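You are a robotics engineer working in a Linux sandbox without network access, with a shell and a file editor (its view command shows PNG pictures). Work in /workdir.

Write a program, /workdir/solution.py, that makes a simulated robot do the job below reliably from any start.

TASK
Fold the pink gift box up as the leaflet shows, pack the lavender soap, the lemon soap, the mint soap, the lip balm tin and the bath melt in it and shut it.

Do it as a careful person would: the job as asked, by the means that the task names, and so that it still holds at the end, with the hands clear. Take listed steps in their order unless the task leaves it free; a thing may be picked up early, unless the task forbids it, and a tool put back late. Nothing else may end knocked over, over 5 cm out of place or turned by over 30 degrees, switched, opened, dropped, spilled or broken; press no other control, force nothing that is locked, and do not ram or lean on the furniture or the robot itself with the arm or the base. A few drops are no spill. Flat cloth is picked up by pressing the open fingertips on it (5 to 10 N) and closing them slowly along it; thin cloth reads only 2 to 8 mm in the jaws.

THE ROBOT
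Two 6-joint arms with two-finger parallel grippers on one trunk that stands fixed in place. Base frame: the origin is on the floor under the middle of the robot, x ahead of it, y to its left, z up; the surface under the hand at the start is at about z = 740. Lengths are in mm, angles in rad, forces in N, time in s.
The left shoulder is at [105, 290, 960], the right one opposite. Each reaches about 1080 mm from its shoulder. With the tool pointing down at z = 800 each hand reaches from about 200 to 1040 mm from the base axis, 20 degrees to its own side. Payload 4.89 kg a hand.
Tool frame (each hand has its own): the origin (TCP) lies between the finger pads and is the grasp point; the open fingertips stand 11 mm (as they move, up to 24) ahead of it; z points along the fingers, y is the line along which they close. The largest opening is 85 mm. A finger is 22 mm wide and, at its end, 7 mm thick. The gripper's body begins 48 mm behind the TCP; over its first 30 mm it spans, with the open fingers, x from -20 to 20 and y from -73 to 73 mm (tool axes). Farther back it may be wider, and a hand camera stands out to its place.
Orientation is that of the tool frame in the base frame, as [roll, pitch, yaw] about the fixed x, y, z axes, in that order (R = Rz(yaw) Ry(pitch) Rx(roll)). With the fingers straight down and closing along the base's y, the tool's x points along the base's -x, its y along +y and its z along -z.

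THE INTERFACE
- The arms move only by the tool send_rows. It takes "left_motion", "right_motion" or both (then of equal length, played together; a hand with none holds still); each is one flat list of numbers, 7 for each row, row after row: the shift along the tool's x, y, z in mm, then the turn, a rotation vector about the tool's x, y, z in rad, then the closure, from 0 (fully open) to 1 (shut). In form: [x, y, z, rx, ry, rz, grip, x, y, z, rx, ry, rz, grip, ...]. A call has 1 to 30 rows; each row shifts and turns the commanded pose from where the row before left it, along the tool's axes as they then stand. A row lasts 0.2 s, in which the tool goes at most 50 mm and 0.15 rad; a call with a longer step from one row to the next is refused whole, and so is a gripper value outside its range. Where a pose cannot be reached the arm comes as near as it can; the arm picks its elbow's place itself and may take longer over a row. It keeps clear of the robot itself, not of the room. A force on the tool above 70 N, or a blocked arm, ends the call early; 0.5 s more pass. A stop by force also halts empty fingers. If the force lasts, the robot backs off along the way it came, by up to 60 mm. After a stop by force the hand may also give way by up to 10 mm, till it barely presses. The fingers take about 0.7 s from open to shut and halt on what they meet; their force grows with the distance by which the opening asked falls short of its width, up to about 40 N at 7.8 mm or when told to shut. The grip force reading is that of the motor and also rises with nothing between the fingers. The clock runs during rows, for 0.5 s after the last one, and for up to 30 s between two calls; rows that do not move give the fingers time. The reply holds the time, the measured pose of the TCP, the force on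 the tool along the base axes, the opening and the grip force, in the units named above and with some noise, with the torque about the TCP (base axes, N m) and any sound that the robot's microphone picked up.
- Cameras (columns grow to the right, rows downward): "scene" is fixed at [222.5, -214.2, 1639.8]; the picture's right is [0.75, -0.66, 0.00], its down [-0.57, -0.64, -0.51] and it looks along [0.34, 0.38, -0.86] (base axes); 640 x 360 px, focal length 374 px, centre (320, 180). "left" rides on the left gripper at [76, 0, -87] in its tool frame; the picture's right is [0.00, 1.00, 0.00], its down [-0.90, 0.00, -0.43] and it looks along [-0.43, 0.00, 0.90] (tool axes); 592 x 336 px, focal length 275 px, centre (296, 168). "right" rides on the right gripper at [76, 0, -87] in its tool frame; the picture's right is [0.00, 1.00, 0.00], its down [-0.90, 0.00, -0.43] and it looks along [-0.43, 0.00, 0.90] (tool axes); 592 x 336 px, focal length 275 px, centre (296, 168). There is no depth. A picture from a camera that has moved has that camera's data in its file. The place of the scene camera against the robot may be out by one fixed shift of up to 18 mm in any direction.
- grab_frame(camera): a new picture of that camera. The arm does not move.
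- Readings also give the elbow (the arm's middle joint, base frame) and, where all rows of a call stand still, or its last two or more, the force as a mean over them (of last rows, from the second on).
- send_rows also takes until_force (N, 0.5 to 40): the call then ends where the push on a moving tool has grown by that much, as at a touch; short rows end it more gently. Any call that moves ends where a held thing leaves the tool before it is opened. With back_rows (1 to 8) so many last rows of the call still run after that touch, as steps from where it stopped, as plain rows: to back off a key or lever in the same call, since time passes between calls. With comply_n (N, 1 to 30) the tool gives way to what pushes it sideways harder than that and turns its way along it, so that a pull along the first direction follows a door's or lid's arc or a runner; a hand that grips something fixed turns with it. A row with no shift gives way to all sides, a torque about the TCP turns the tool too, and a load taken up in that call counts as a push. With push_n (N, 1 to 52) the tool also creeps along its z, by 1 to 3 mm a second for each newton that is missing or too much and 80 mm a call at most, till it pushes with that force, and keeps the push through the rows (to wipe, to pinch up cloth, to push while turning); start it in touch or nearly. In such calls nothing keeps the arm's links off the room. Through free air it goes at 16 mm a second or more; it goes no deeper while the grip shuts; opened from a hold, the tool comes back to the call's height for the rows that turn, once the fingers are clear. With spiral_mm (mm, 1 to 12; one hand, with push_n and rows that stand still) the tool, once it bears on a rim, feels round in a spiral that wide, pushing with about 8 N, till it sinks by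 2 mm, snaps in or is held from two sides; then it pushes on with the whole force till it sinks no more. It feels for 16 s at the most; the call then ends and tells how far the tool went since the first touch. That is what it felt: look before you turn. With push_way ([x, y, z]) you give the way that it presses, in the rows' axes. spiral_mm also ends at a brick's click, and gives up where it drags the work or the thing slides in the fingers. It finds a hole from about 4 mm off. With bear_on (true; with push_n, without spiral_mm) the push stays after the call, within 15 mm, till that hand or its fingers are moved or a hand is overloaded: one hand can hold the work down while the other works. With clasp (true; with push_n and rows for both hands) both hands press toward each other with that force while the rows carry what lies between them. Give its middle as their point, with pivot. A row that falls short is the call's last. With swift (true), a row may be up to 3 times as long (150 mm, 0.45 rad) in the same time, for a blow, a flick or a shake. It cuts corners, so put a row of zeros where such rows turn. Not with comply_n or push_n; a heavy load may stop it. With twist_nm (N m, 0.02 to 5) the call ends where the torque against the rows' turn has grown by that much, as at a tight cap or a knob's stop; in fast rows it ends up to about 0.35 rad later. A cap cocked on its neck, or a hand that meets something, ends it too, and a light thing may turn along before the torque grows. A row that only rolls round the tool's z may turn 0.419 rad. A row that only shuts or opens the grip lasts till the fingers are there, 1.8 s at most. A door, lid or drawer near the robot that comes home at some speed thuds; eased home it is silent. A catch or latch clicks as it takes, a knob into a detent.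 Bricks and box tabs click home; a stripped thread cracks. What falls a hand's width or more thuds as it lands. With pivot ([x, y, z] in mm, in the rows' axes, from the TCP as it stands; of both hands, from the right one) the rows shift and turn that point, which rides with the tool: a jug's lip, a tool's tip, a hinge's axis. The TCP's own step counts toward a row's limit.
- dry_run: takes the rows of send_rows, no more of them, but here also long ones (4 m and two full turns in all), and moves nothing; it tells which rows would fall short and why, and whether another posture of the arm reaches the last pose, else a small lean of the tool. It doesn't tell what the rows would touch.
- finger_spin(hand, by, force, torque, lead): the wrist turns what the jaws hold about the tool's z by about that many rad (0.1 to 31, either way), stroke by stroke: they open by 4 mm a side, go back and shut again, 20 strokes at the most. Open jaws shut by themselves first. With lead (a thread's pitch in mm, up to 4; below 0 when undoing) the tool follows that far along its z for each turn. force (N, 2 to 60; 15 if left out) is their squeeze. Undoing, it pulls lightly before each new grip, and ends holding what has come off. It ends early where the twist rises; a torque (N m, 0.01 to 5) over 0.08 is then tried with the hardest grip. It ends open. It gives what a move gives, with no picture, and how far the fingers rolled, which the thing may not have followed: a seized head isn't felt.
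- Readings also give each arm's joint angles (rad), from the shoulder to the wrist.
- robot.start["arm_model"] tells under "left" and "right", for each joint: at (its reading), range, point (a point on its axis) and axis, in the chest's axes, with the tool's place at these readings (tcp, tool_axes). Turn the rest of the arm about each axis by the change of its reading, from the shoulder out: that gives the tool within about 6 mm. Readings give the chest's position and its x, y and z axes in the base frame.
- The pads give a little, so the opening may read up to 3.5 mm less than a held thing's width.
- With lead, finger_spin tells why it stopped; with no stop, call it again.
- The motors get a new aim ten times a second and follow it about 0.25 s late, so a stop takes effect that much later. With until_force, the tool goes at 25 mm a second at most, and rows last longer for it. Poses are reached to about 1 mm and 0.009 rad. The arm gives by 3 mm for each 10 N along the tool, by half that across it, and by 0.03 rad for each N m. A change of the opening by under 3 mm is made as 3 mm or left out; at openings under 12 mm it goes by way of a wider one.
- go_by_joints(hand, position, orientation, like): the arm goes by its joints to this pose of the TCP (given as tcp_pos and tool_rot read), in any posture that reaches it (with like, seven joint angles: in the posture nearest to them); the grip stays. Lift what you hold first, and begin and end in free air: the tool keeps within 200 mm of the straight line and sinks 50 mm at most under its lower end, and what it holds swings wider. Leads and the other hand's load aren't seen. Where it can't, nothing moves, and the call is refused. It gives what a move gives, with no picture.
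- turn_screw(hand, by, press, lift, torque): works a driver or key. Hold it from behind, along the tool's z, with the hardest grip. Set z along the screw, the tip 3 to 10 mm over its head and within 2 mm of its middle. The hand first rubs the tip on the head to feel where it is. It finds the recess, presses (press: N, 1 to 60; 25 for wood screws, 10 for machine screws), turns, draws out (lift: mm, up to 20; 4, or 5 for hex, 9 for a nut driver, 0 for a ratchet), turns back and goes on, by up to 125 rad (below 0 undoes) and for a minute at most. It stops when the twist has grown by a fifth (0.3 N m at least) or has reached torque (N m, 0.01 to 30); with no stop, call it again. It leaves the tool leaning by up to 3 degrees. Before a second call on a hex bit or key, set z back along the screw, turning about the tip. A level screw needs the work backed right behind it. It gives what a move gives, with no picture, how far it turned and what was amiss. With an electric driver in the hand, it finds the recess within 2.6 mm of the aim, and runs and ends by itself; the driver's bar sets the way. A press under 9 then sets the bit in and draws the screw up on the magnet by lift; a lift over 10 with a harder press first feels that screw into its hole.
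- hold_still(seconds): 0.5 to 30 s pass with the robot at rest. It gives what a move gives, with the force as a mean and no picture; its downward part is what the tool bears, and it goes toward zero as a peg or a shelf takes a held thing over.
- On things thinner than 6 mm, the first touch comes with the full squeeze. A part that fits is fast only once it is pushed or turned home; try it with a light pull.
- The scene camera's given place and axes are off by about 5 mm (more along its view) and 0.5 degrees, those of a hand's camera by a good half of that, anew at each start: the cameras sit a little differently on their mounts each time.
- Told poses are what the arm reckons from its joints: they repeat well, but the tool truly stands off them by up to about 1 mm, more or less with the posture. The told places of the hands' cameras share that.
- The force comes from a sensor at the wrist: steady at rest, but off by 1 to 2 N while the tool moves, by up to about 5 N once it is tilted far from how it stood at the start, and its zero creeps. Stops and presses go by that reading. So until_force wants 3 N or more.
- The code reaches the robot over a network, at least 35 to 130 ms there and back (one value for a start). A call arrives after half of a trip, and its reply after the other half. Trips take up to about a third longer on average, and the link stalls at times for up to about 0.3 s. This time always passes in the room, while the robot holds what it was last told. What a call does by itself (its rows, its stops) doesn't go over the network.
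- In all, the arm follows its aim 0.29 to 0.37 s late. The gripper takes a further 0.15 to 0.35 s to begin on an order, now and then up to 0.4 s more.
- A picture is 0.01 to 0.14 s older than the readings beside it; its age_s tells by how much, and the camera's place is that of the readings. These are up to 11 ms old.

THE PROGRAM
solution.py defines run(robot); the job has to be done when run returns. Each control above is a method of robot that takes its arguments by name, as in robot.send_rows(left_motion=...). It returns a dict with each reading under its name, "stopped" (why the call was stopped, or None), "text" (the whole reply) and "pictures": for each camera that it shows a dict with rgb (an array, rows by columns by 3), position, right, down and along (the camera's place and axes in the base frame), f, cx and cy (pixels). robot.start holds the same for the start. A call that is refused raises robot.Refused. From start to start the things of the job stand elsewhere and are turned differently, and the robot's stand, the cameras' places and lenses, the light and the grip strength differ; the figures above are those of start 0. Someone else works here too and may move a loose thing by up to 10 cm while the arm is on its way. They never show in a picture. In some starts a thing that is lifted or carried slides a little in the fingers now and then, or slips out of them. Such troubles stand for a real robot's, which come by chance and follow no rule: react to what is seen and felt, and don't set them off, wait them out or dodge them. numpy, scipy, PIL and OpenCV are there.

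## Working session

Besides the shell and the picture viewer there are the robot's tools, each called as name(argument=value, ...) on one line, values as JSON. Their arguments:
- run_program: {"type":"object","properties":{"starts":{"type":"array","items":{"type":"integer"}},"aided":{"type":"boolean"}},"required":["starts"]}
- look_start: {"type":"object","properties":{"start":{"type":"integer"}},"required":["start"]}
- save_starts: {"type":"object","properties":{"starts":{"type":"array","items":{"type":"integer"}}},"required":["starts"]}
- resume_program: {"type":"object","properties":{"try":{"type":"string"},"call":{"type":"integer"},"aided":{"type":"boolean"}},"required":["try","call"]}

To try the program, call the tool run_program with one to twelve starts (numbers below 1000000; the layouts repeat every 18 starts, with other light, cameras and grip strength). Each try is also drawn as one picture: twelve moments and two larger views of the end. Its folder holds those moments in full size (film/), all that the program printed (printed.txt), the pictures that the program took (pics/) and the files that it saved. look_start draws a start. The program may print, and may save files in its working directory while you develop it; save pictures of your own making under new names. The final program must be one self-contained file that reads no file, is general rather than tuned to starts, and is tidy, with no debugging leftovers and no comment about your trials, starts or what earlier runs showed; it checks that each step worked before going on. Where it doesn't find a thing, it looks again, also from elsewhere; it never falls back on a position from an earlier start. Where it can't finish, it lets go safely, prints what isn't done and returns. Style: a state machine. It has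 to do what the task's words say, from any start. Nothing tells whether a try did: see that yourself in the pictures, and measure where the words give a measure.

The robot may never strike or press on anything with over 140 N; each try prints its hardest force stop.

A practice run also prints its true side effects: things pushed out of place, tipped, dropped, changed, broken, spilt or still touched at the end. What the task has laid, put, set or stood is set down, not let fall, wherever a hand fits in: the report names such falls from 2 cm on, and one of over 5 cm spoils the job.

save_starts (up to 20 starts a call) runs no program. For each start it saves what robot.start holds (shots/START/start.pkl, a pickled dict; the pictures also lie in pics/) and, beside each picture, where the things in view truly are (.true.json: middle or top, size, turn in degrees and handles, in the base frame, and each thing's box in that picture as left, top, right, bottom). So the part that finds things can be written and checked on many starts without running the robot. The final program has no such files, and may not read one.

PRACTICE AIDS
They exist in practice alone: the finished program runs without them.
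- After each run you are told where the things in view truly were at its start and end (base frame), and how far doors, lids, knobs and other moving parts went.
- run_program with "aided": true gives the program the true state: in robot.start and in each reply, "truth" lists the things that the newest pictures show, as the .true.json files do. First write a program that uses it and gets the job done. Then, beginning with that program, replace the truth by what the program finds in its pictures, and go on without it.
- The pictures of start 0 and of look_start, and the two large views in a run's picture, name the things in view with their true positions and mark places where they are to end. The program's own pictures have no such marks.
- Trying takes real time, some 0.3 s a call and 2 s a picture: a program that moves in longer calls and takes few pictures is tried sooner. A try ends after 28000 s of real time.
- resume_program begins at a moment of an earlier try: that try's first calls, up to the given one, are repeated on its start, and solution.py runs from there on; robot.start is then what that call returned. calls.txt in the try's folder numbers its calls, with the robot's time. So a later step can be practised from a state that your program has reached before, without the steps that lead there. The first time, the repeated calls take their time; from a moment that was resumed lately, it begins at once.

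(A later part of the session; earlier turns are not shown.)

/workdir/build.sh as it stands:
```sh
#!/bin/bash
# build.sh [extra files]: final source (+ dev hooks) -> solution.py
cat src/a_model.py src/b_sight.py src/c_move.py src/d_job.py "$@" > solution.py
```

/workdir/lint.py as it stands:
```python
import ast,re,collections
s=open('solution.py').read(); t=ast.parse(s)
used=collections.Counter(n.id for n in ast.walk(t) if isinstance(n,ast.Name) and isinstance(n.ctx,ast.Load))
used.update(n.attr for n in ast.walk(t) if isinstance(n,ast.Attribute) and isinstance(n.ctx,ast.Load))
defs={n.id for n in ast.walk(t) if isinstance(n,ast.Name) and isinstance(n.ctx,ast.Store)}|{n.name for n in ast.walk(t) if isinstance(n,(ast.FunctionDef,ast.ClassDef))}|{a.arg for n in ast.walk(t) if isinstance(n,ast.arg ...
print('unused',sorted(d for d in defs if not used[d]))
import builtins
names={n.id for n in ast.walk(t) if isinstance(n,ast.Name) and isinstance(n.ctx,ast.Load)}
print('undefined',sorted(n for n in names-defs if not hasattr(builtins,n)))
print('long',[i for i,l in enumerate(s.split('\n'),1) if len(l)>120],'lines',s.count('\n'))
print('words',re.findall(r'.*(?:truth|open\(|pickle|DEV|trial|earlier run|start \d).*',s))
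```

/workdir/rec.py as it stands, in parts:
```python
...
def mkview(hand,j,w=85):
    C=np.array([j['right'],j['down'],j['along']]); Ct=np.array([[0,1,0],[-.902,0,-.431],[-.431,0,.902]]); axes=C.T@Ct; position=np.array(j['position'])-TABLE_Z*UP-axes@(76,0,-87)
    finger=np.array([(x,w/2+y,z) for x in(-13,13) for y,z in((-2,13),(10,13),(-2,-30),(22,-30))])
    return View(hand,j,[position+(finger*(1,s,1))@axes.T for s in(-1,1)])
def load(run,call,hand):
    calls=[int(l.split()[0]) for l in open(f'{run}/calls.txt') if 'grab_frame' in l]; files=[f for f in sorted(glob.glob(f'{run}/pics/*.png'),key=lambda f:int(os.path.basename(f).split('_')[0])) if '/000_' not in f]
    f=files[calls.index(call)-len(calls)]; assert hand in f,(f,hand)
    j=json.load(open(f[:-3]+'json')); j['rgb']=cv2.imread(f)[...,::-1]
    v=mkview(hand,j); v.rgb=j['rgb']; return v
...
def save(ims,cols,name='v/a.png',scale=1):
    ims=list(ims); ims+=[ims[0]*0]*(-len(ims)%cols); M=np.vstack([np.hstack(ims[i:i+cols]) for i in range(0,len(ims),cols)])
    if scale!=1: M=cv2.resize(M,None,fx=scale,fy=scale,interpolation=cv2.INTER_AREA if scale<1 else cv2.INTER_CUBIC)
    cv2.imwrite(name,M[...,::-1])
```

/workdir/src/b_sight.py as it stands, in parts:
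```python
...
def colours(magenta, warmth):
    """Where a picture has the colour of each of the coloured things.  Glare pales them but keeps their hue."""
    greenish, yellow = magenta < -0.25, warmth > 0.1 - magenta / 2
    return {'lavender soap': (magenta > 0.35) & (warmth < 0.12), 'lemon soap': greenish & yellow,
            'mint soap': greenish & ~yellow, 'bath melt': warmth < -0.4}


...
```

```bash
cd /workdir && cat > t26.py <<'E'
from rec import *
ims=[]
for f in sys.argv[1:]:
    run,n=f.split(','); f=glob.glob('runs/'+run.replace('/','_start')+'/pics/%03d_*t.png'%int(n))[0]
    j=json.load(open(f[:-3]+'json')); j['rgb']=cv2.imread(f)[...,::-1]; v=mkview('right',j); im=j['rgb'].copy()
    for (nm,m),col in zip(colours(v.magenta,v.warmth).items(),((255,0,255),(255,0,0),(0,90,0),(0,255,255))): im[m&(v.known>0)]=col
    cv2.putText(im,run+' '+n,(3,14),0,.5,(255,255,0),1); ims+=[j['rgb'],im]
save(ims,4,scale=.7)
E
ls runs/042_start1008/pics/*.png | xargs -n1 basename | tr '\n' ' '; python3 t26.py 042/1003,235 042/1008,275 042/1011,2 042/1011,229
```

```text
000_left.png 000_right.png 000_scene.png 001_left.png 002_right.png 004_left.png 005_right.png 008_left.png 009_right.png 028_left.png 029_right.png 041_left.png 042_right.png 062_left.png 063_right.png 079_left.png 080_right.png 095_left.png 096_right.png 112_left.png 113_right.png 137_left.png 138_right.png 149_left.png 150_right.png 164_left.png 165_right.png 178_left.png 179_right.png 193_left.png 194_right.png 207_left.png 208_right.png 213_left.png 214_right.png 217_right.png 220_right.png 223_right.png 233_right.png 236_right.png 238_right.png 242_right.png 245_right.png 252_left.png 253_right.png 257_right.png 260_right.png 263_right.png 270_left.png 271_right.png 275_right.png 278_right.png 281_right.png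 292_left.png 293_right.png 296_right.png 298_right.png 300_right.png 303_right.png 306_right.png 316_right.png 319_right.png 322_right.png 325_right.png 335_right.png 338_right.png 340_right.png 343_right.png 346_right.png 356_right.png 359_right.png 362_right.png 365_right.png 375_right.png 377_left.png 378_right.png 390_right.png 396_left.png 397_right.png 
```

View /workdir/v/a.png

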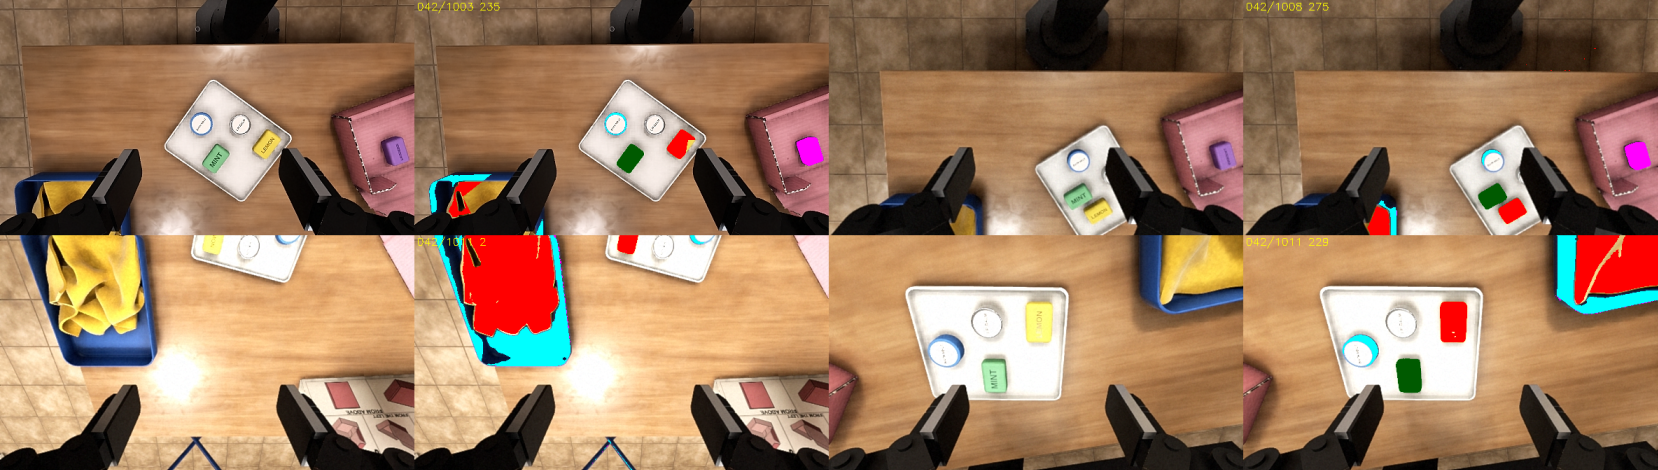

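```bash
cd /workdir && ./build.sh && python3 lint.py; python3 -c "import solution" && diff solution.py final_042.py; cp solution.py final_044.py; df -h /workdir | tail -1
```

```text
unused ['_', '__init__', 'ears', 'first_side', 'front_wall', 'lid_parts', 'pack', 'second_side', 'shut', 'survey', 'tuck']
undefined ['carrying', 'links', 'setback', 'values']
long [] lines 1395
words []
183,186c183,185
<     """Where a picture has the colour of each of the coloured things.  Glare pales them but keeps their hue."""
<     greenish, yellow = magenta < -0.25, warmth > 0.1 - magenta / 2
<     return {'lavender soap': (magenta > 0.35) & (warmth < 0.12), 'lemon soap': greenish & yellow,
<             'mint soap': greenish & ~yellow, 'bath melt': warmth < -0.4}
---
>     """Where a picture has the colour of each of the coloured things."""
>     return {'lavender soap': (magenta > 0.35) & (warmth < 0.12), 'lemon soap': (magenta < -0.3) & (warmth > 0.65),
>             'mint soap': (magenta < -0.3) & (warmth < 0.65), 'bath melt': warmth < -0.4}
1238c1237
<                 glimpses.append((view, found))
---
>                 glimpses.append((view, found.middle))
1245,1250c1244,1247
<         if glimpses and thing is self.order[-1]:
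<             view, found = glimpses[len(self.failed_grips) % len(glimpses)]
<             if thing.length == thing.width:  # seen from aslant only, it stands on edge and faces the camera
<                 x, y = found.middle - view.origin[:2]
<                 found = Sighting(found.middle, np.degrees(np.arctan2(x, -y)), thing.width)
<             return self.choose_grip(view, thing, found, place)
---
>         if glimpses and thing is self.order[-1]:  # seen from aslant only, it stands on edge and faces the camera
>             view, spot = glimpses[len(self.failed_grips) % len(glimpses)]
>             x, y = spot - view.origin[:2]
>             return self.choose_grip(view, thing, Sighting(spot, np.degrees(np.arctan2(x, -y)), thing.width), place)
/dev/vda        252G  3.0G   79G   4% /
```

run_program(starts=[2002,2003,2004,2005,2006,2007,2008,2009,2010,2011,2012,2013])

```text
start 2002: the program ran to its end; ended at 628 s after 295 calls; force stops 1, the hardest at 70 N; side effects: none; picture: runs/044_start2002/film.png
truly, at the start (base frame, mm): pink gift box middle [446.0, 214.0, 741.0], turned -78.0 degrees; lavender soap middle [334.0, -142.0, 753.0], turned -69.0 degrees; pink gift box inside top [448.0, 215.0, 743.0], turned -78.0 degrees; lemon soap middle [363.0, -219.0, 753.0], turned -69.0 degrees; mint soap middle [394.0, -120.0, 753.0], turned -69.0 degrees; lip balm tin middle [425.0, -197.0, 753.0], turned -69.0 degrees; bath melt middle [468.0, -134.0, 753.0], turned -69.0 degrees; pink gift box right lid wing middle [663.0, 154.0, 741.0], turned to 0.0 degrees (shut 90.0, open 0.0); pink gift box lid middle [638.0, 256.0, 741.0], turned to 0.0 degrees (shut 90.0, open 0.0); pink gift box right back ear middle [569.0, 123.0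, 741.0], turned to 0.0 degrees (shut 90.0, open 0.0); pink gift box back wall middle [545.0, 236.0, 741.0], turned to -0.0 degrees (shut 90.0, open 0.0); pink gift box lid flap middle [727.0, 275.0, 741.0], turned to 0.0 degrees (shut 90.0, open 0.0); yellow towel middle [624.0, -524.0, 765.0], its own corners [[664.0, -465.0, 747.0], [724.0, -597.0, 757.0], [620.0, -567.0, 813.0], [540.0, -465.0, 747.0]], 30% lying open; pink gift box left lid wing middle [619.0, 360.0, 741.0], turned to 0.0 degrees (shut 90.0, open 0.0); small towel tub middle [650.0, -525.0, 762.0], turned -90.0 degrees; pink gift box right side middle [471.0, 101.0, 741.0], turned to 0.0 degrees (shut 90.0, open 0.0)
truly, at the end (base frame, mm): pink gift box right lid wing middle [500.0, 97.0, 771.0], turned to 97.3 degrees (shut 90.0, open 0.0); pink gift box left lid wing middle [440.0, 255.0, 771.0], turned to 97.8 degrees (shut 90.0, open 0.0); pink gift box right side middle [499.0, 89.0, 766.0], turned to 89.2 degrees (shut 90.0, open 0.0); pink gift box left side middle [434.0, 260.0, 766.0], turned to 90.3 degrees (shut 90.0, open 0.0); pink gift box lid middle [473.0, 177.0, 789.0], turned to 92.6 degrees (shut 90.0, open 0.0); pink gift box wall top middle [398.0, 149.0, 790.0], turned to 87.0 degrees (shut 90.0, open 0.0); pink gift box back wall middle [539.0, 202.0, 766.0], turned to 87.9 degrees (shut 90.0, open 0.0); pink gift box lid flap middle [405.0, 151.0, 769.0], turned to 87.2 degrees (shut 90.0, open 0.0); pink gift box inner wall middle [401.0, 150.0, 766.0], turned to 92.1 degrees (shut 90.0, open 0.0); pink gift box front wall middle [395.0, 147.0, 766.0], turned to 89.4 degrees (shut 90.0, open 0.0); white treat tray middle [408.0, -157.0, 747.0], turned -69.0 degrees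; gift box leaflet middle [927.0, 92.0, 873.0], turned -88.0 degrees
truly, parts that move: pink gift box right lid wing turns from 90 (shut) to 0 (open) degrees: 0 at the start, 0 to 172 on the way, 97.3 at the end; pink gift box lid turns from 90 (shut) to 0 (open) degrees: 0 at the start, 0 to 92.6 on the way, 92.6 at the end; pink gift box right back ear turns from 90 (shut) to 0 (open) degrees: 0 at the start, -76.3 to 163.3 on the way, 89.4 at the end; pink gift box back wall turns from 90 (shut) to 0 (open) degrees: -0 at the start, -0.1 to 90.5 on the way, 87.9 at the end; pink gift box lid flap turns from 90 (shut) to 0 (open) degrees: 0 at the start, 0 to 119.2 on the way, 87.2 at the end; pink gift box left lid wing turns from 90 (shut) to 0 (open) degrees: 0 at the start, 0 to 172 on the way, 97.8 at the end; pink gift box right side turns from 90 (shut) to 0 (open) degrees: 0 at the start, 0 to 160.2 on the way, 89.2 at the end; pink gift box left back ear turns from 90 (shut) to 0 (open) degrees: 0 at the start, -76.8 to 161.5 on the way, 89.5 at the end
Setback while raising the second side: stopped in row 3 (left hand): the force on the tool passed its limit at 70 N (the readings are from after the stop).
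The box is folded, packed and shut.

start 2003: the program ran to its end; ended at 575 s after 277 calls; force stops 0; side effects: none; picture: runs/044_start2003/film.png
truly, at the start (base frame, mm): pink gift box middle [490.0, 186.0, 741.0], turned -117.0 degrees; lavender soap middle [560.0, -41.0, 753.0], turned -139.0 degrees; pink gift box inside top [492.0, 185.0, 743.0], turned -117.0 degrees; lemon soap middle [498.0, -95.0, 753.0], turned -139.0 degrees; mint soap middle [602.0, -89.0, 753.0], turned -139.0 degrees; lip balm tin middle [541.0, -145.0, 753.0], turned -139.0 degrees; bath melt middle [614.0, -163.0, 753.0], turned -139.0 degrees; pink gift box left back ear middle [632.0, 244.0, 741.0], turned to 0.0 degrees (shut 90.0, open 0.0); pink gift box left side middle [542.0, 289.0, 741.0], turned to 0.0 degrees (shut 90.0, open 0.0); white treat tray middle [572.0, -115.0, 747.0], turned -139.0 degrees; pink gift box back wall middle [580.0, 140.0, 741.0], turned to -0.0 degrees (shut 90.0, open 0.0); pink gift box left lid wing middle [716.0, 190.0, 741.0], turned to 0.0 degrees (shut 90.0, open 0.0); pink gift box left front ear middle [451.0, 335.0, 741.0], turned to -0.0 degrees (shut 90.0, open 0.0); pink gift box lid middle [665.0, 97.0, 741.0], turned to 0.0 degrees (shut 90.0, open 0.0); pink gift box front wall middle [400.0, 231.0, 741.0], turned to -0.0 degrees (shut 90.0, open 0.0); pink gift box wall top middle [376.0, 243.0, 741.0], turned to -0.0 degrees (shut 90.0, open 0.0)
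truly, at the end (base frame, mm): pink gift box right lid wing middle [504.0, 135.0, 772.0], turned to 97.6 degrees (shut 90.0, open 0.0); pink gift box left lid wing middle [473.0, 301.0, 772.0], turned to 98.0 degrees (shut 90.0, open 0.0); pink gift box right side middle [503.0, 128.0, 766.0], turned to 89.1 degrees (shut 90.0, open 0.0); pink gift box left side middle [469.0, 308.0, 766.0], turned to 89.9 degrees (shut 90.0, open 0.0); pink gift box lid middle [492.0, 219.0, 790.0], turned to 90.9 degrees (shut 90.0, open 0.0); pink gift box wall top middle [414.0, 204.0, 790.0], turned to 86.3 degrees (shut 90.0, open 0.0); pink gift box back wall middle [562.0, 232.0, 766.0], turned to 88.9 degrees (shut 90.0, open 0.0); pink gift box lid flap middle [421.0, 206.0, 770.0], turned to 89.0 degrees (shut 90.0, open 0.0); pink gift box inner wall middle [417.0, 205.0, 766.0], turned to 92.8 degrees (shut 90.0, open 0.0); pink gift box front wall middle [410.0, 204.0, 766.0], turned to 89.4 degrees (shut 90.0, open 0.0); white treat tray middle [571.0, -116.0, 747.0], turned -138.0 degrees; gift box leaflet middle [962.0, 170.0, 873.0], turned -95.0 degrees
truly, parts that move: pink gift box left back ear turns from 90 (shut) to 0 (open) degrees: 0 at the start, -74.7 to 161.6 on the way, 89.5 at the end; pink gift box left side turns from 90 (shut) to 0 (open) degrees: 0 at the start, 0 to 159.7 on the way, 89.9 at the end; pink gift box back wall turns from 90 (shut) to 0 (open) degrees: -0 at the start, -0.4 to 90.5 on the way, 88.9 at the end; pink gift box left lid wing turns from 90 (shut) to 0 (open) degrees: 0 at the start, 0 to 172 on the way, 98 at the end; pink gift box left front ear turns from 90 (shut) to 0 (open) degrees: -0 at the start, -74.8 to 162.5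 on the way, 89.6 at the end; pink gift box lid turns from 90 (shut) to 0 (open) degrees: 0 at the start, 0 to 90.9 on the way, 90.9 at the end; pink gift box front wall turns from 90 (shut) to 0 (open) degrees: -0 at the start, -0 to 90.6 on the way, 89.4 at the end; pink gift box wall top turns from 90 (shut) to 0 (open) degrees: -0 at the start, -0 to 86.5 on the way, 86.3 at the end
The box is folded, packed and shut.

start 2004: the program ran to its end; ended at 602 s after 282 calls; force stops 0; side effects: none; picture: runs/044_start2004/film.png
truly, at the start (base frame, mm): pink gift box middle [477.0, 114.0, 741.0], turned 19.0 degrees; lavender soap middle [418.0, -244.0, 753.0], turned -30.0 degrees; pink gift box inside top [477.0, 116.0, 743.0], turned 19.0 degrees; lemon soap middle [489.0, -285.0, 753.0], turned -30.0 degrees; mint soap middle [450.0, -189.0, 753.0], turned -30.0 degrees; lip balm tin middle [523.0, -228.0, 753.0], turned -30.0 degrees; bath melt middle [516.0, -153.0, 753.0], turned -30.0 degrees; yellow towel middle [674.0, -474.0, 765.0], its own corners [[714.0, -414.0, 747.0], [774.0, -547.0, 757.0], [671.0, -516.0, 813.0], [590.0, -414.0, 747.0]], 30% lying open; small towel tub middle [700.0, -475.0, 762.0], turned -90.0 degrees; pink gift box right side middle [587.0, 151.0, 741.0], turned to 0.0 degrees (shut 90.0, open 0.0); pink gift box right front ear middle [620.0, 55.0, 741.0], turned to -0.0 degrees (shut 90.0, open 0.0); pink gift box front wall middle [510.0, 19.0, 741.0], turned to -0.0 degrees (shut 90.0, open 0.0); pink gift box right back ear middle [554.0, 246.0, 741.0], turned to 0.0 degrees (shut 90.0, open 0.0); pink gift box wall top middle [519.0, -7.0, 741.0], turned to -0.0 degrees (shut 90.0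, open 0.0); pink gift box back wall middle [444.0, 209.0, 741.0], turned to -0.0 degrees (shut 90.0, open 0.0); pink gift box inner wall middle [527.0, -33.0, 741.0], turned to -0.0 degrees (shut 90.0, open 0.0)
truly, at the end (base frame, mm): pink gift box right lid wing middle [520.0, 62.0, 771.0], turned to 97.6 degrees (shut 90.0, open 0.0); pink gift box left lid wing middle [459.0, 220.0, 771.0], turned to 97.7 degrees (shut 90.0, open 0.0); pink gift box right side middle [519.0, 54.0, 766.0], turned to 89.2 degrees (shut 90.0, open 0.0); pink gift box left side middle [453.0, 225.0, 766.0], turned to 89.7 degrees (shut 90.0, open 0.0); pink gift box lid middle [492.0, 142.0, 789.0], turned to 92.7 degrees (shut 90.0, open 0.0); pink gift box wall top middle [417.0, 113.0, 790.0], turned to 88.9 degrees (shut 90.0, open 0.0); pink gift box back wall middle [558.0, 167.0, 766.0], turned to 87.8 degrees (shut 90.0, open 0.0); pink gift box lid flap middle [425.0, 116.0, 769.0], turned to 87.0 degrees (shut 90.0, open 0.0); pink gift box inner wall middle [421.0, 115.0, 766.0], turned to 90.3 degrees (shut 90.0, open 0.0); pink gift box front wall middle [414.0, 112.0, 766.0], turned to 89.4 degrees (shut 90.0, open 0.0); white treat tray middle [484.0, -209.0, 747.0], turned -30.0 degrees
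truly, parts that move: pink gift box right side turns from 90 (shut) to 0 (open) degrees: 0 at the start, 0 to 159.2 on the way, 89.2 at the end; pink gift box right front ear turns from 90 (shut) to 0 (open) degrees: -0 at the start, -73 to 163.8 on the way, 89.6 at the end; pink gift box front wall turns from 90 (shut) to 0 (open) degrees: -0 at the start, -0.1 to 90.6 on the way, 89.4 at the end; pink gift box right back ear turns from 90 (shut) to 0 (open) degrees: 0 at the start, -73 to 160.1 on the way, 89.4 at the end; pink gift box wall top turns from 90 (shut) to 0 (open) degrees: -0 at the start, -0 to 89 on the way, 88.9 at the end; pink gift box back wall turns from 90 (shut) to 0 (open) degrees: -0 at the start, -0.1 to 90.5 on the way, 87.8 at the end; pink gift box inner wall turns from 90 (shut) to 0 (open) degrees: -0 at the start, -0 to 128.1 on the way, 90.3 at the end; pink gift box right lid wing turns from 90 (shut) to 0 (open) degrees: 0 at the start, 0 to 172 on the way, 97.6 at the end
The box is folded, packed and shut.

start 2005: the program ran to its end; ended at 621 s after 302 calls; force stops 0; side effects: none; picture: runs/044_start2005/film.png
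truly, at the start (base frame, mm): pink gift box middle [514.0, 164.0, 741.0], turned -2.0 degrees; lavender soap middle [553.0, -291.0, 753.0], turned 84.0 degrees; pink gift box inside top [514.0, 166.0, 743.0], turned -2.0 degrees; lemon soap middle [562.0, -209.0, 753.0], turned 84.0 degrees; mint soap middle [490.0, -284.0, 753.0], turned 84.0 degrees; lip balm tin middle [497.0, -201.0, 753.0], turned 84.0 degrees; bath melt middle [430.0, -237.0, 753.0], turned 84.0 degrees; pink gift box right side middle [630.0, 160.0, 741.0], turned to 0.0 degrees (shut 90.0, open 0.0); pink gift box right back ear middle [633.0, 260.0, 741.0], turned to 0.0 degrees (shut 90.0, open 0.0); yellow towel middle [624.0, -524.0, 765.0], its own corners [[664.0, -464.0, 747.0], [724.0, -597.0, 757.0], [621.0, -566.0, 813.0], [540.0, -464.0, 747.0]], 30% lying open; pink gift box back wall middle [517.0, 265.0, 741.0], turned to -0.0 degrees (shut 90.0, open 0.0); small towel tub middle [650.0, -525.0, 762.0], turned -90.0 degrees; pink gift box right front ear middle [626.0, 57.0, 741.0], turned to -0.0 degrees (shut 90.0, open 0.0); pink gift box front wall middle [511.0, 63.0, 741.0], turned to -0.0 degrees (shut 90.0, open 0.0); pink gift box wall top middle [510.0, 36.0, 741.0], turned to -0.0 degrees (shut 90.0, open 0.0); pink gift box right lid wing middle [626.0, 359.0, 741.0], turned to 0.0 degrees (shut 90.0, open 0.0)
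truly, at the end (base frame, mm): pink gift box left lid wing middle [426.0, 190.0, 770.0], turned to 97.8 degrees (shut 90.0, open 0.0); pink gift box right lid wing middle [485.0, 31.0, 770.0], turned to 97.6 degrees (shut 90.0, open 0.0); pink gift box left side middle [419.0, 195.0, 766.0], turned to 89.9 degrees (shut 90.0, open 0.0); pink gift box right side middle [484.0, 23.0, 766.0], turned to 89.4 degrees (shut 90.0, open 0.0); pink gift box lid middle [458.0, 112.0, 788.0], turned to 93.6 degrees (shut 90.0, open 0.0); pink gift box wall top middle [383.0, 83.0, 790.0], turned to 88.6 degrees (shut 90.0, open 0.0); pink gift box back wall middle [524.0, 136.0, 766.0], turned to 87.5 degrees (shut 90.0, open 0.0); pink gift box lid flap middle [390.0, 86.0, 767.0], turned to 86.1 degrees (shut 90.0, open 0.0); pink gift box inner wall middle [386.0, 85.0, 766.0], turned to 90.5 degrees (shut 90.0, open 0.0); pink gift box front wall middle [380.0, 82.0, 766.0], turned to 89.4 degrees (shut 90.0, open 0.0); white treat tray middle [494.0, -244.0, 747.0], turned 84.0 degrees; gift box leaflet middle [914.0, 81.0, 873.0], turned -84.0 degrees
truly, parts that move: pink gift box right side turns from 90 (shut) to 0 (open) degrees: 0 at the start, 0 to 158.8 on the way, 89.4 at the end; pink gift box right back ear turns from 90 (shut) to 0 (open) degrees: 0 at the start, -71.7 to 161.4 on the way, 89.4 at the end; pink gift box back wall turns from 90 (shut) to 0 (open) degrees: -0 at the start, -0.1 to 90.5 on the way, 87.5 at the end; pink gift box right front ear turns from 90 (shut) to 0 (open) degrees: -0 at the start, -71.8 to 162.4 on the way, 89.6 at the end; pink gift box front wall turns from 90 (shut) to 0 (open) degrees: -0 at the start, -0 to 90.5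 on the way, 89.4 at the end; pink gift box wall top turns from 90 (shut) to 0 (open) degrees: -0 at the start, -0 to 88.8 on the way, 88.6 at the end; pink gift box right lid wing turns from 90 (shut) to 0 (open) degrees: 0 at the start, 0 to 172 on the way, 97.6 at the end; pink gift box lid turns from 90 (shut) to 0 (open) degrees: 0 at the start, 0 to 93.6 on the way, 93.6 at the end
Setback while raising the first side: the right side does not stand.
The box is folded, packed and shut.

start 2006: the program ran to its end; ended at 588 s after 281 calls; force stops 0; side effects: none; picture: runs/044_start2006/film.png
truly, at the start (base frame, mm): pink gift box middle [532.0, 132.0, 741.0], turned -97.0 degrees; lavender soap middle [644.0, -142.0, 753.0], turned 147.0 degrees; pink gift box inside top [533.0, 132.0, 743.0], turned -97.0 degrees; lemon soap middle [575.0, -98.0, 753.0], turned 147.0 degrees; mint soap middle [610.0, -196.0, 753.0], turned 147.0 degrees; lip balm tin middle [539.0, -153.0, 753.0], turned 147.0 degrees; bath melt middle [541.0, -228.0, 753.0], turned 147.0 degrees; pink gift box left side middle [545.0, 247.0, 741.0], turned to 0.0 degrees (shut 90.0, open 0.0); pink gift box back wall middle [632.0, 120.0, 741.0], turned to -0.0 degrees (shut 90.0, open 0.0); pink gift box front wall middle [431.0, 143.0, 741.0], turned to -0.0 degrees (shut 90.0, open 0.0); pink gift box left back ear middle [644.0, 235.0, 741.0], turned to 0.0 degrees (shut 90.0, open 0.0); pink gift box wall top middle [404.0, 147.0, 741.0], turned to -0.0 degrees (shut 90.0, open 0.0); pink gift box left front ear middle [443.0, 258.0, 741.0], turned to -0.0 degrees (shut 90.0, open 0.0); white treat tray middle [576.0, -174.0, 747.0], turned 147.0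 degrees; pink gift box right side middle [518.0, 17.0, 741.0], turned to 0.0 degrees (shut 90.0, open 0.0); pink gift box inner wall middle [377.0, 150.0, 741.0], turned to 0.0 degrees (shut 90.0, open 0.0)
truly, at the end (base frame, mm): pink gift box left lid wing middle [476.0, 254.0, 771.0], turned to 97.8 degrees (shut 90.0, open 0.0); pink gift box right lid wing middle [537.0, 96.0, 771.0], turned to 97.6 degrees (shut 90.0, open 0.0); pink gift box left side middle [470.0, 259.0, 766.0], turned to 89.9 degrees (shut 90.0, open 0.0); pink gift box right side middle [536.0, 88.0, 766.0], turned to 89.2 degrees (shut 90.0, open 0.0); pink gift box lid middle [509.0, 176.0, 789.0], turned to 92.7 degrees (shut 90.0, open 0.0); pink gift box wall top middle [434.0, 147.0, 790.0], turned to 88.2 degrees (shut 90.0, open 0.0); pink gift box back wall middle [575.0, 202.0, 766.0], turned to 87.7 degrees (shut 90.0, open 0.0); pink gift box lid flap middle [442.0, 150.0, 769.0], turned to 87.0 degrees (shut 90.0, open 0.0); pink gift box inner wall middle [438.0, 148.0, 766.0], turned to 91.0 degrees (shut 90.0, open 0.0); pink gift box front wall middle [431.0, 146.0, 766.0], turned to 89.4 degrees (shut 90.0, open 0.0); white treat tray middle [576.0, -174.0, 747.0], turned 147.0 degrees; gift box leaflet middle [959.0, 166.0, 873.0], turned -100.0 degrees
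truly, parts that move: pink gift box left side turns from 90 (shut) to 0 (open) degrees: 0 at the start, 0 to 159.8 on the way, 89.9 at the end; pink gift box back wall turns from 90 (shut) to 0 (open) degrees: -0 at the start, -0.1 to 90.5 on the way, 87.7 at the end; pink gift box front wall turns from 90 (shut) to 0 (open) degrees: -0 at the start, -0.1 to 90.6 on the way, 89.4 at the end; pink gift box left back ear turns from 90 (shut) to 0 (open) degrees: 0 at the start, -75 to 161.8 on the way, 89.4 at the end; pink gift box wall top turns from 90 (shut) to 0 (open) degrees: -0 at the start, -0 to 88.5 on the way, 88.2 at the end; pink gift box left front ear turns from 90 (shut) to 0 (open) degrees: -0 at the start, -75.1 to 162.5 on the way, 89.6 at the end; pink gift box right side turns from 90 (shut) to 0 (open) degrees: 0 at the start, 0 to 159.9 on the way, 89.2 at the end; pink gift box inner wall turns from 90 (shut) to 0 (open) degrees: 0 at the start, 0 to 129.6 on the way, 91 at the end
The box is folded, packed and shut.

start 2007: the program ran to its end; ended at 615 s after 288 calls; force stops 0; side effects: none; picture: runs/044_start2007/film.png
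truly, at the start (base frame, mm): pink gift box middle [454.0, 233.0, 741.0], turned 14.0 degrees; lavender soap middle [345.0, -61.0, 753.0], turned -72.0 degrees; pink gift box inside top [453.0, 235.0, 743.0], turned 14.0 degrees; lemon soap middle [370.0, -139.0, 753.0], turned -72.0 degrees; mint soap middle [405.0, -41.0, 753.0], turned -72.0 degrees; lip balm tin middle [433.0, -119.0, 753.0], turned -72.0 degrees; bath melt middle [479.0, -59.0, 753.0], turned -72.0 degrees; pink gift box right side middle [566.0, 261.0, 741.0], turned to 0.0 degrees (shut 90.0, open 0.0); pink gift box right front ear middle [591.0, 162.0, 741.0], turned to -0.0 degrees (shut 90.0, open 0.0); pink gift box right back ear middle [541.0, 358.0, 741.0], turned to 0.0 degrees (shut 90.0, open 0.0); pink gift box front wall middle [478.0, 135.0, 741.0], turned to -0.0 degrees (shut 90.0, open 0.0); pink gift box wall top middle [485.0, 109.0, 741.0], turned to -0.0 degrees (shut 90.0, open 0.0); pink gift box back wall middle [429.0, 331.0, 741.0], turned to -0.0 degrees (shut 90.0, open 0.0); pink gift box inner wall middle [492.0, 83.0, 741.0], turned to 0.0 degrees (shut 90.0, open 0.0); yellow towel middle [624.0, -374.0, 765.0], its own corners [[664.0, -315.0, 747.0], [724.0, -447.0, 757.0], [620.0, -417.0, 813.0], [540.0, -315.0, 747.0]], 30% lying open; pink gift box left side middle [342.0, 205.0, 741.0], turned to 0.0 degrees (shut 90.0, open 0.0)
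truly, at the end (base frame, mm): pink gift box left lid wing middle [414.0, 282.0, 769.0], turned to 97.8 degrees (shut 90.0, open 0.0); pink gift box right lid wing middle [473.0, 123.0, 769.0], turned to 97.8 degrees (shut 90.0, open 0.0); pink gift box left side middle [407.0, 287.0, 766.0], turned to 89.9 degrees (shut 90.0, open 0.0); pink gift box right side middle [471.0, 115.0, 766.0], turned to 89.6 degrees (shut 90.0, open 0.0); pink gift box lid middle [446.0, 203.0, 788.0], turned to 94.0 degrees (shut 90.0, open 0.0); pink gift box wall top middle [370.0, 175.0, 790.0], turned to 87.3 degrees (shut 90.0, open 0.0); pink gift box back wall middle [512.0, 228.0, 766.0], turned to 87.5 degrees (shut 90.0, open 0.0); pink gift box lid flap middle [378.0, 178.0, 766.0], turned to 85.7 degrees (shut 90.0, open 0.0); pink gift box inner wall middle [374.0, 177.0, 766.0], turned to 91.8 degrees (shut 90.0, open 0.0); pink gift box front wall middle [367.0, 174.0, 766.0], turned to 89.4 degrees (shut 90.0, open 0.0); white treat tray middle [419.0, -78.0, 747.0], turned -72.0 degrees
truly, parts that move: pink gift box right side turns from 90 (shut) to 0 (open) degrees: 0 at the start, 0 to 159 on the way, 89.6 at the end; pink gift box right front ear turns from 90 (shut) to 0 (open) degrees: -0 at the start, -72.4 to 163.7 on the way, 89.6 at the end; pink gift box right back ear turns from 90 (shut) to 0 (open) degrees: 0 at the start, -72.4 to 162.1 on the way, 89.4 at the end; pink gift box front wall turns from 90 (shut) to 0 (open) degrees: -0 at the start, -0.1 to 90.5 on the way, 89.4 at the end; pink gift box wall top turns from 90 (shut) to 0 (open) degrees: -0 at the start, -0 to 87.5 on the way, 87.3 at the end; pink gift box back wall turns from 90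 (shut) to 0 (open) degrees: -0 at the start, -0.2 to 90.5 on the way, 87.5 at the end; pink gift box inner wall turns from 90 (shut) to 0 (open) degrees: 0 at the start, 0 to 127 on the way, 91.8 at the end; pink gift box left side turns from 90 (shut) to 0 (open) degrees: 0 at the start, 0 to 159.6 on the way, 89.9 at the end
The box is folded, packed and shut.

start 2008: the program ran to its end; ended at 578 s after 278 calls; force stops 0; side effects: none; picture: runs/044_start2008/film.png
truly, at the start (base frame, mm): pink gift box middle [452.0, 177.0, 741.0], turned -30.0 degrees; lavender soap middle [552.0, -147.0, 753.0], turned -167.0 degrees; pink gift box inside top [452.0, 178.0, 743.0], turned -30.0 degrees; lemon soap middle [472.0, -165.0, 753.0], turned -167.0 degrees; mint soap middle [566.0, -209.0, 753.0], turned -167.0 degrees; lip balm tin middle [485.0, -229.0, 753.0], turned -167.0 degrees; bath melt middle [541.0, -280.0, 753.0], turned -167.0 degrees; pink gift box right side middle [552.0, 119.0, 741.0], turned to 0.0 degrees (shut 90.0, open 0.0); pink gift box right back ear middle [602.0, 206.0, 741.0], turned to 0.0 degrees (shut 90.0, open 0.0); pink gift box right front ear middle [500.0, 30.0, 741.0], turned to -0.0 degrees (shut 90.0, open 0.0); white treat tray middle [527.0, -218.0, 747.0], turned -167.0 degrees; gift box leaflet middle [912.0, 161.0, 873.0], turned -86.0 degrees; pink gift box right lid wing middle [642.0, 297.0, 741.0], turned to 0.0 degrees (shut 90.0, open 0.0); pink gift box back wall middle [502.0, 264.0, 741.0], turned to -0.0 degrees (shut 90.0, open 0.0); pink gift box front wall middle [401.0, 90.0, 741.0], turned to -0.0 degrees (shut 90.0, open 0.0); pink gift box wall top middle [387.0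, 66.0, 741.0], turned to -0.0 degrees (shut 90.0, open 0.0)
truly, at the end (base frame, mm): pink gift box left lid wing middle [413.0, 189.0, 770.0], turned to 98.2 degrees (shut 90.0, open 0.0); pink gift box right lid wing middle [471.0, 31.0, 770.0], turned to 97.6 degrees (shut 90.0, open 0.0); pink gift box left side middle [408.0, 195.0, 766.0], turned to 89.9 degrees (shut 90.0, open 0.0); pink gift box right side middle [472.0, 23.0, 766.0], turned to 89.2 degrees (shut 90.0, open 0.0); pink gift box lid middle [445.0, 111.0, 789.0], turned to 90.8 degrees (shut 90.0, open 0.0); pink gift box wall top middle [371.0, 84.0, 790.0], turned to 87.7 degrees (shut 90.0, open 0.0); pink gift box back wall middle [512.0, 136.0, 766.0], turned to 90.0 degrees (shut 90.0, open 0.0); pink gift box lid flap middle [378.0, 86.0, 768.0], turned to 89.4 degrees (shut 90.0, open 0.0); pink gift box inner wall middle [374.0, 85.0, 766.0], turned to 91.5 degrees (shut 90.0, open 0.0); pink gift box front wall middle [368.0, 82.0, 766.0], turned to 89.4 degrees (shut 90.0, open 0.0); white treat tray middle [527.0, -218.0, 747.0], turned -167.0 degrees
truly, parts that move: pink gift box right side turns from 90 (shut) to 0 (open) degrees: 0 at the start, 0 to 159.5 on the way, 89.2 at the end; pink gift box right back ear turns from 90 (shut) to 0 (open) degrees: 0 at the start, -73.9 to 160.8 on the way, 89.6 at the end; pink gift box right front ear turns from 90 (shut) to 0 (open) degrees: -0 at the start, -74 to 159.4 on the way, 89.6 at the end; pink gift box right lid wing turns from 90 (shut) to 0 (open) degrees: 0 at the start, 0 to 172 on the way, 97.6 at the end; pink gift box back wall turns from 90 (shut) to 0 (open) degrees: -0 at the start, -0.4 to 90.5 on the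 way, 90 at the end; pink gift box front wall turns from 90 (shut) to 0 (open) degrees: -0 at the start, -0 to 90.6 on the way, 89.4 at the end; pink gift box wall top turns from 90 (shut) to 0 (open) degrees: -0 at the start, -0 to 87.8 on the way, 87.7 at the end; pink gift box lid turns from 90 (shut) to 0 (open) degrees: 0 at the start, 0 to 90.8 on the way, 90.8 at the end
The box is folded, packed and shut.

start 2009: the program ran to its end; ended at 590 s after 276 calls; force stops 0; side effects: none; picture: runs/044_start2009/film.png
truly, at the start (base frame, mm): pink gift box middle [453.0, 192.0, 741.0], turned -105.0 degrees; lavender soap middle [451.0, -79.0, 753.0], turned -153.0 degrees; pink gift box inside top [455.0, 192.0, 743.0], turned -105.0 degrees; lemon soap middle [377.0, -115.0, 753.0], turned -153.0 degrees; mint soap middle [479.0, -136.0, 753.0], turned -153.0 degrees; lip balm tin middle [406.0, -175.0, 753.0], turned -153.0 degrees; bath melt middle [472.0, -211.0, 753.0], turned -153.0 degrees; pink gift box left back ear middle [580.0, 279.0, 741.0], turned to 0.0 degrees (shut 90.0, open 0.0); pink gift box left lid wing middle [673.0, 244.0, 741.0], turned to 0.0 degrees (shut 90.0, open 0.0); yellow towel middle [624.0, -424.0, 765.0], its own corners [[664.0, -365.0, 747.0], [724.0, -497.0, 757.0], [620.0, -467.0, 813.0], [540.0, -365.0, 747.0]], 30% lying open; pink gift box left side middle [483.0, 304.0, 741.0], turned to 0.0 degrees (shut 90.0, open 0.0); small towel tub middle [650.0, -425.0, 762.0], turned -90.0 degrees; pink gift box back wall middle [551.0, 167.0, 741.0], turned to -0.0 degrees (shut 90.0, open 0.0); pink gift box lid middle [643.0, 143.0, 741.0], turned to 0.0 degrees (shut 90.0, open 0.0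); pink gift box lid flap middle [731.0, 119.0, 741.0], turned to 0.0 degrees (shut 90.0, open 0.0); gift box leaflet middle [927.0, 207.0, 873.0], turned -90.0 degrees
truly, at the end (base frame, mm): pink gift box middle [470.0, 188.0, 741.0], turned -69.0 degrees; pink gift box inside top [472.0, 189.0, 743.0], turned -69.0 degrees; pink gift box left lid wing middle [444.0, 268.0, 770.0], turned to 98.0 degrees (shut 90.0, open 0.0); pink gift box right lid wing middle [503.0, 110.0, 770.0], turned to 97.6 degrees (shut 90.0, open 0.0); pink gift box left side middle [438.0, 273.0, 766.0], turned to 90.4 degrees (shut 90.0, open 0.0); pink gift box right side middle [503.0, 102.0, 766.0], turned to 89.3 degrees (shut 90.0, open 0.0); pink gift box lid middle [476.0, 190.0, 789.0], turned to 92.2 degrees (shut 90.0, open 0.0); pink gift box wall top middle [402.0, 162.0, 790.0], turned to 85.3 degrees (shut 90.0, open 0.0); pink gift box back wall middle [543.0, 215.0, 766.0], turned to 88.6 degrees (shut 90.0, open 0.0); pink gift box lid flap middle [409.0, 165.0, 768.0], turned to 87.8 degrees (shut 90.0, open 0.0); pink gift box inner wall middle [405.0, 163.0, 766.0], turned to 93.9 degrees (shut 90.0, open 0.0); pink gift box front wall middle [399.0, 161.0, 766.0], turned to 89.4 degrees (shut 90.0, open 0.0); white treat tray middle [443.0, -154.0, 747.0], turned -153.0 degrees; gift box leaflet middle [927.0, 207.0, 873.0], turned -90.0 degrees
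truly, parts that move: pink gift box left back ear turns from 90 (shut) to 0 (open) degrees: 0 at the start, -76.2 to 161.7 on the way, 89.5 at the end; pink gift box left lid wing turns from 90 (shut) to 0 (open) degrees: 0 at the start, 0 to 172 on the way, 98 at the end; pink gift box left side turns from 90 (shut) to 0 (open) degrees: 0 at the start, 0 to 160.1 on the way, 90.4 at the end; pink gift box back wall turns from 90 (shut) to 0 (open) degrees: -0 at the start, -0.1 to 90.5 on the way, 88.6 at the end; pink gift box lid turns from 90 (shut) to 0 (open) degrees: 0 at the start, 0 to 92.2 on the way, 92.2 at the end; pink gift box lid flap turns from 90 (shut) to 0 (open) degrees: 0 at the start, 0 to 119.3 on the way, 87.8 at the end; pink gift box left front ear turns from 90 (shut) to 0 (open) degrees: -0 at the start, -76.2 to 163.3 on the way, 89.6 at the end; pink gift box right back ear turns from 90 (shut) to 0 (open) degrees: 0 at the start, -74.2 to 162 on the way, 89.5 at the end
The box is folded, packed and shut.

start 2010: the program ran to its end; ended at 593 s after 281 calls; force stops 0; side effects: none; picture: runs/044_start2010/film.png
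truly, at the start (base frame, mm): pink gift box middle [472.0, 88.0, 741.0], turned -54.0 degrees; lavender soap middle [255.0, -178.0, 753.0], turned -91.0 degrees; pink gift box inside top [474.0, 89.0, 743.0], turned -54.0 degrees; lemon soap middle [255.0, -260.0, 753.0], turned -91.0 degrees; mint soap middle [319.0, -179.0, 753.0], turned -91.0 degrees; lip balm tin middle [321.0, -262.0, 753.0], turned -91.0 degrees; bath melt middle [383.0, -220.0, 753.0], turned -91.0 degrees; pink gift box right lid wing middle [695.0, 120.0, 741.0], turned to 0.0 degrees (shut 90.0, open 0.0); pink gift box right back ear middle [621.0, 53.0, 741.0], turned to 0.0 degrees (shut 90.0, open 0.0); pink gift box lid middle [631.0, 203.0, 741.0], turned to 0.0 degrees (shut 90.0, open 0.0); pink gift box back wall middle [554.0, 147.0, 741.0], turned to -0.0 degrees (shut 90.0, open 0.0); yellow towel middle [574.0, -524.0, 765.0], its own corners [[614.0, -464.0, 747.0], [674.0, -597.0, 757.0], [571.0, -566.0, 813.0], [490.0, -464.0, 747.0]], 30% lying open; gift box leaflet middle [875.0, 85.0, 873.0], turned -88.0 degrees; pink gift box right side middle [540.0, -6.0, 741.0], turned to 0.0 degrees (shut 90.0, open 0.0); small towel tub middle [600.0, -525.0, 762.0], turned -90.0 degrees; pink gift box lid flap middle [704.0, 257.0, 741.0], turned to 0.0 degrees (shut 90.0, open 0.0)
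truly, at the end (base frame, mm): pink gift box left lid wing middle [394.0, 180.0, 770.0], turned to 98.0 degrees (shut 90.0, open 0.0); pink gift box right lid wing middle [453.0, 21.0, 770.0], turned to 97.7 degrees (shut 90.0, open 0.0); pink gift box left side middle [389.0, 185.0, 766.0], turned to 89.9 degrees (shut 90.0, open 0.0); pink gift box right side middle [453.0, 13.0, 766.0], turned to 89.3 degrees (shut 90.0, open 0.0); pink gift box lid middle [426.0, 102.0, 788.0], turned to 92.3 degrees (shut 90.0, open 0.0); pink gift box wall top middle [352.0, 74.0, 790.0], turned to 88.7 degrees (shut 90.0, open 0.0); pink gift box back wall middle [493.0, 126.0, 766.0], turned to 88.8 degrees (shut 90.0, open 0.0); pink gift box lid flap middle [359.0, 77.0, 767.0], turned to 87.6 degrees (shut 90.0, open 0.0); pink gift box inner wall middle [355.0, 75.0, 766.0], turned to 90.5 degrees (shut 90.0, open 0.0); pink gift box front wall middle [349.0, 73.0, 766.0], turned to 89.4 degrees (shut 90.0, open 0.0); white treat tray middle [319.0, -219.0, 747.0], turned -90.0 degrees; gift box leaflet middle [875.0, 85.0, 873.0], turned -88.0 degrees
truly, parts that move: pink gift box right lid wing turns from 90 (shut) to 0 (open) degrees: 0 at the start, 0 to 172 on the way, 97.7 at the end; pink gift box right back ear turns from 90 (shut) to 0 (open) degrees: 0 at the start, -75.7 to 160.8 on the way, 89.5 at the end; pink gift box lid turns from 90 (shut) to 0 (open) degrees: 0 at the start, 0 to 92.3 on the way, 92.3 at the end; pink gift box back wall turns from 90 (shut) to 0 (open) degrees: -0 at the start, -0 to 90.5 on the way, 88.8 at the end; pink gift box right side turns from 90 (shut) to 0 (open) degrees: 0 at the start, 0 to 160 on the way, 89.3 at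 the end; pink gift box lid flap turns from 90 (shut) to 0 (open) degrees: 0 at the start, 0 to 120.8 on the way, 87.6 at the end; pink gift box left lid wing turns from 90 (shut) to 0 (open) degrees: 0 at the start, 0 to 172 on the way, 98 at the end; pink gift box left back ear turns from 90 (shut) to 0 (open) degrees: 0 at the start, -76.3 to 163.5 on the way, 89.5 at the end
The box is folded, packed and shut.

start 2011: the program ran to its end; ended at 578 s after 276 calls; force stops 0; side effects: none; picture: runs/044_start2011/film.png
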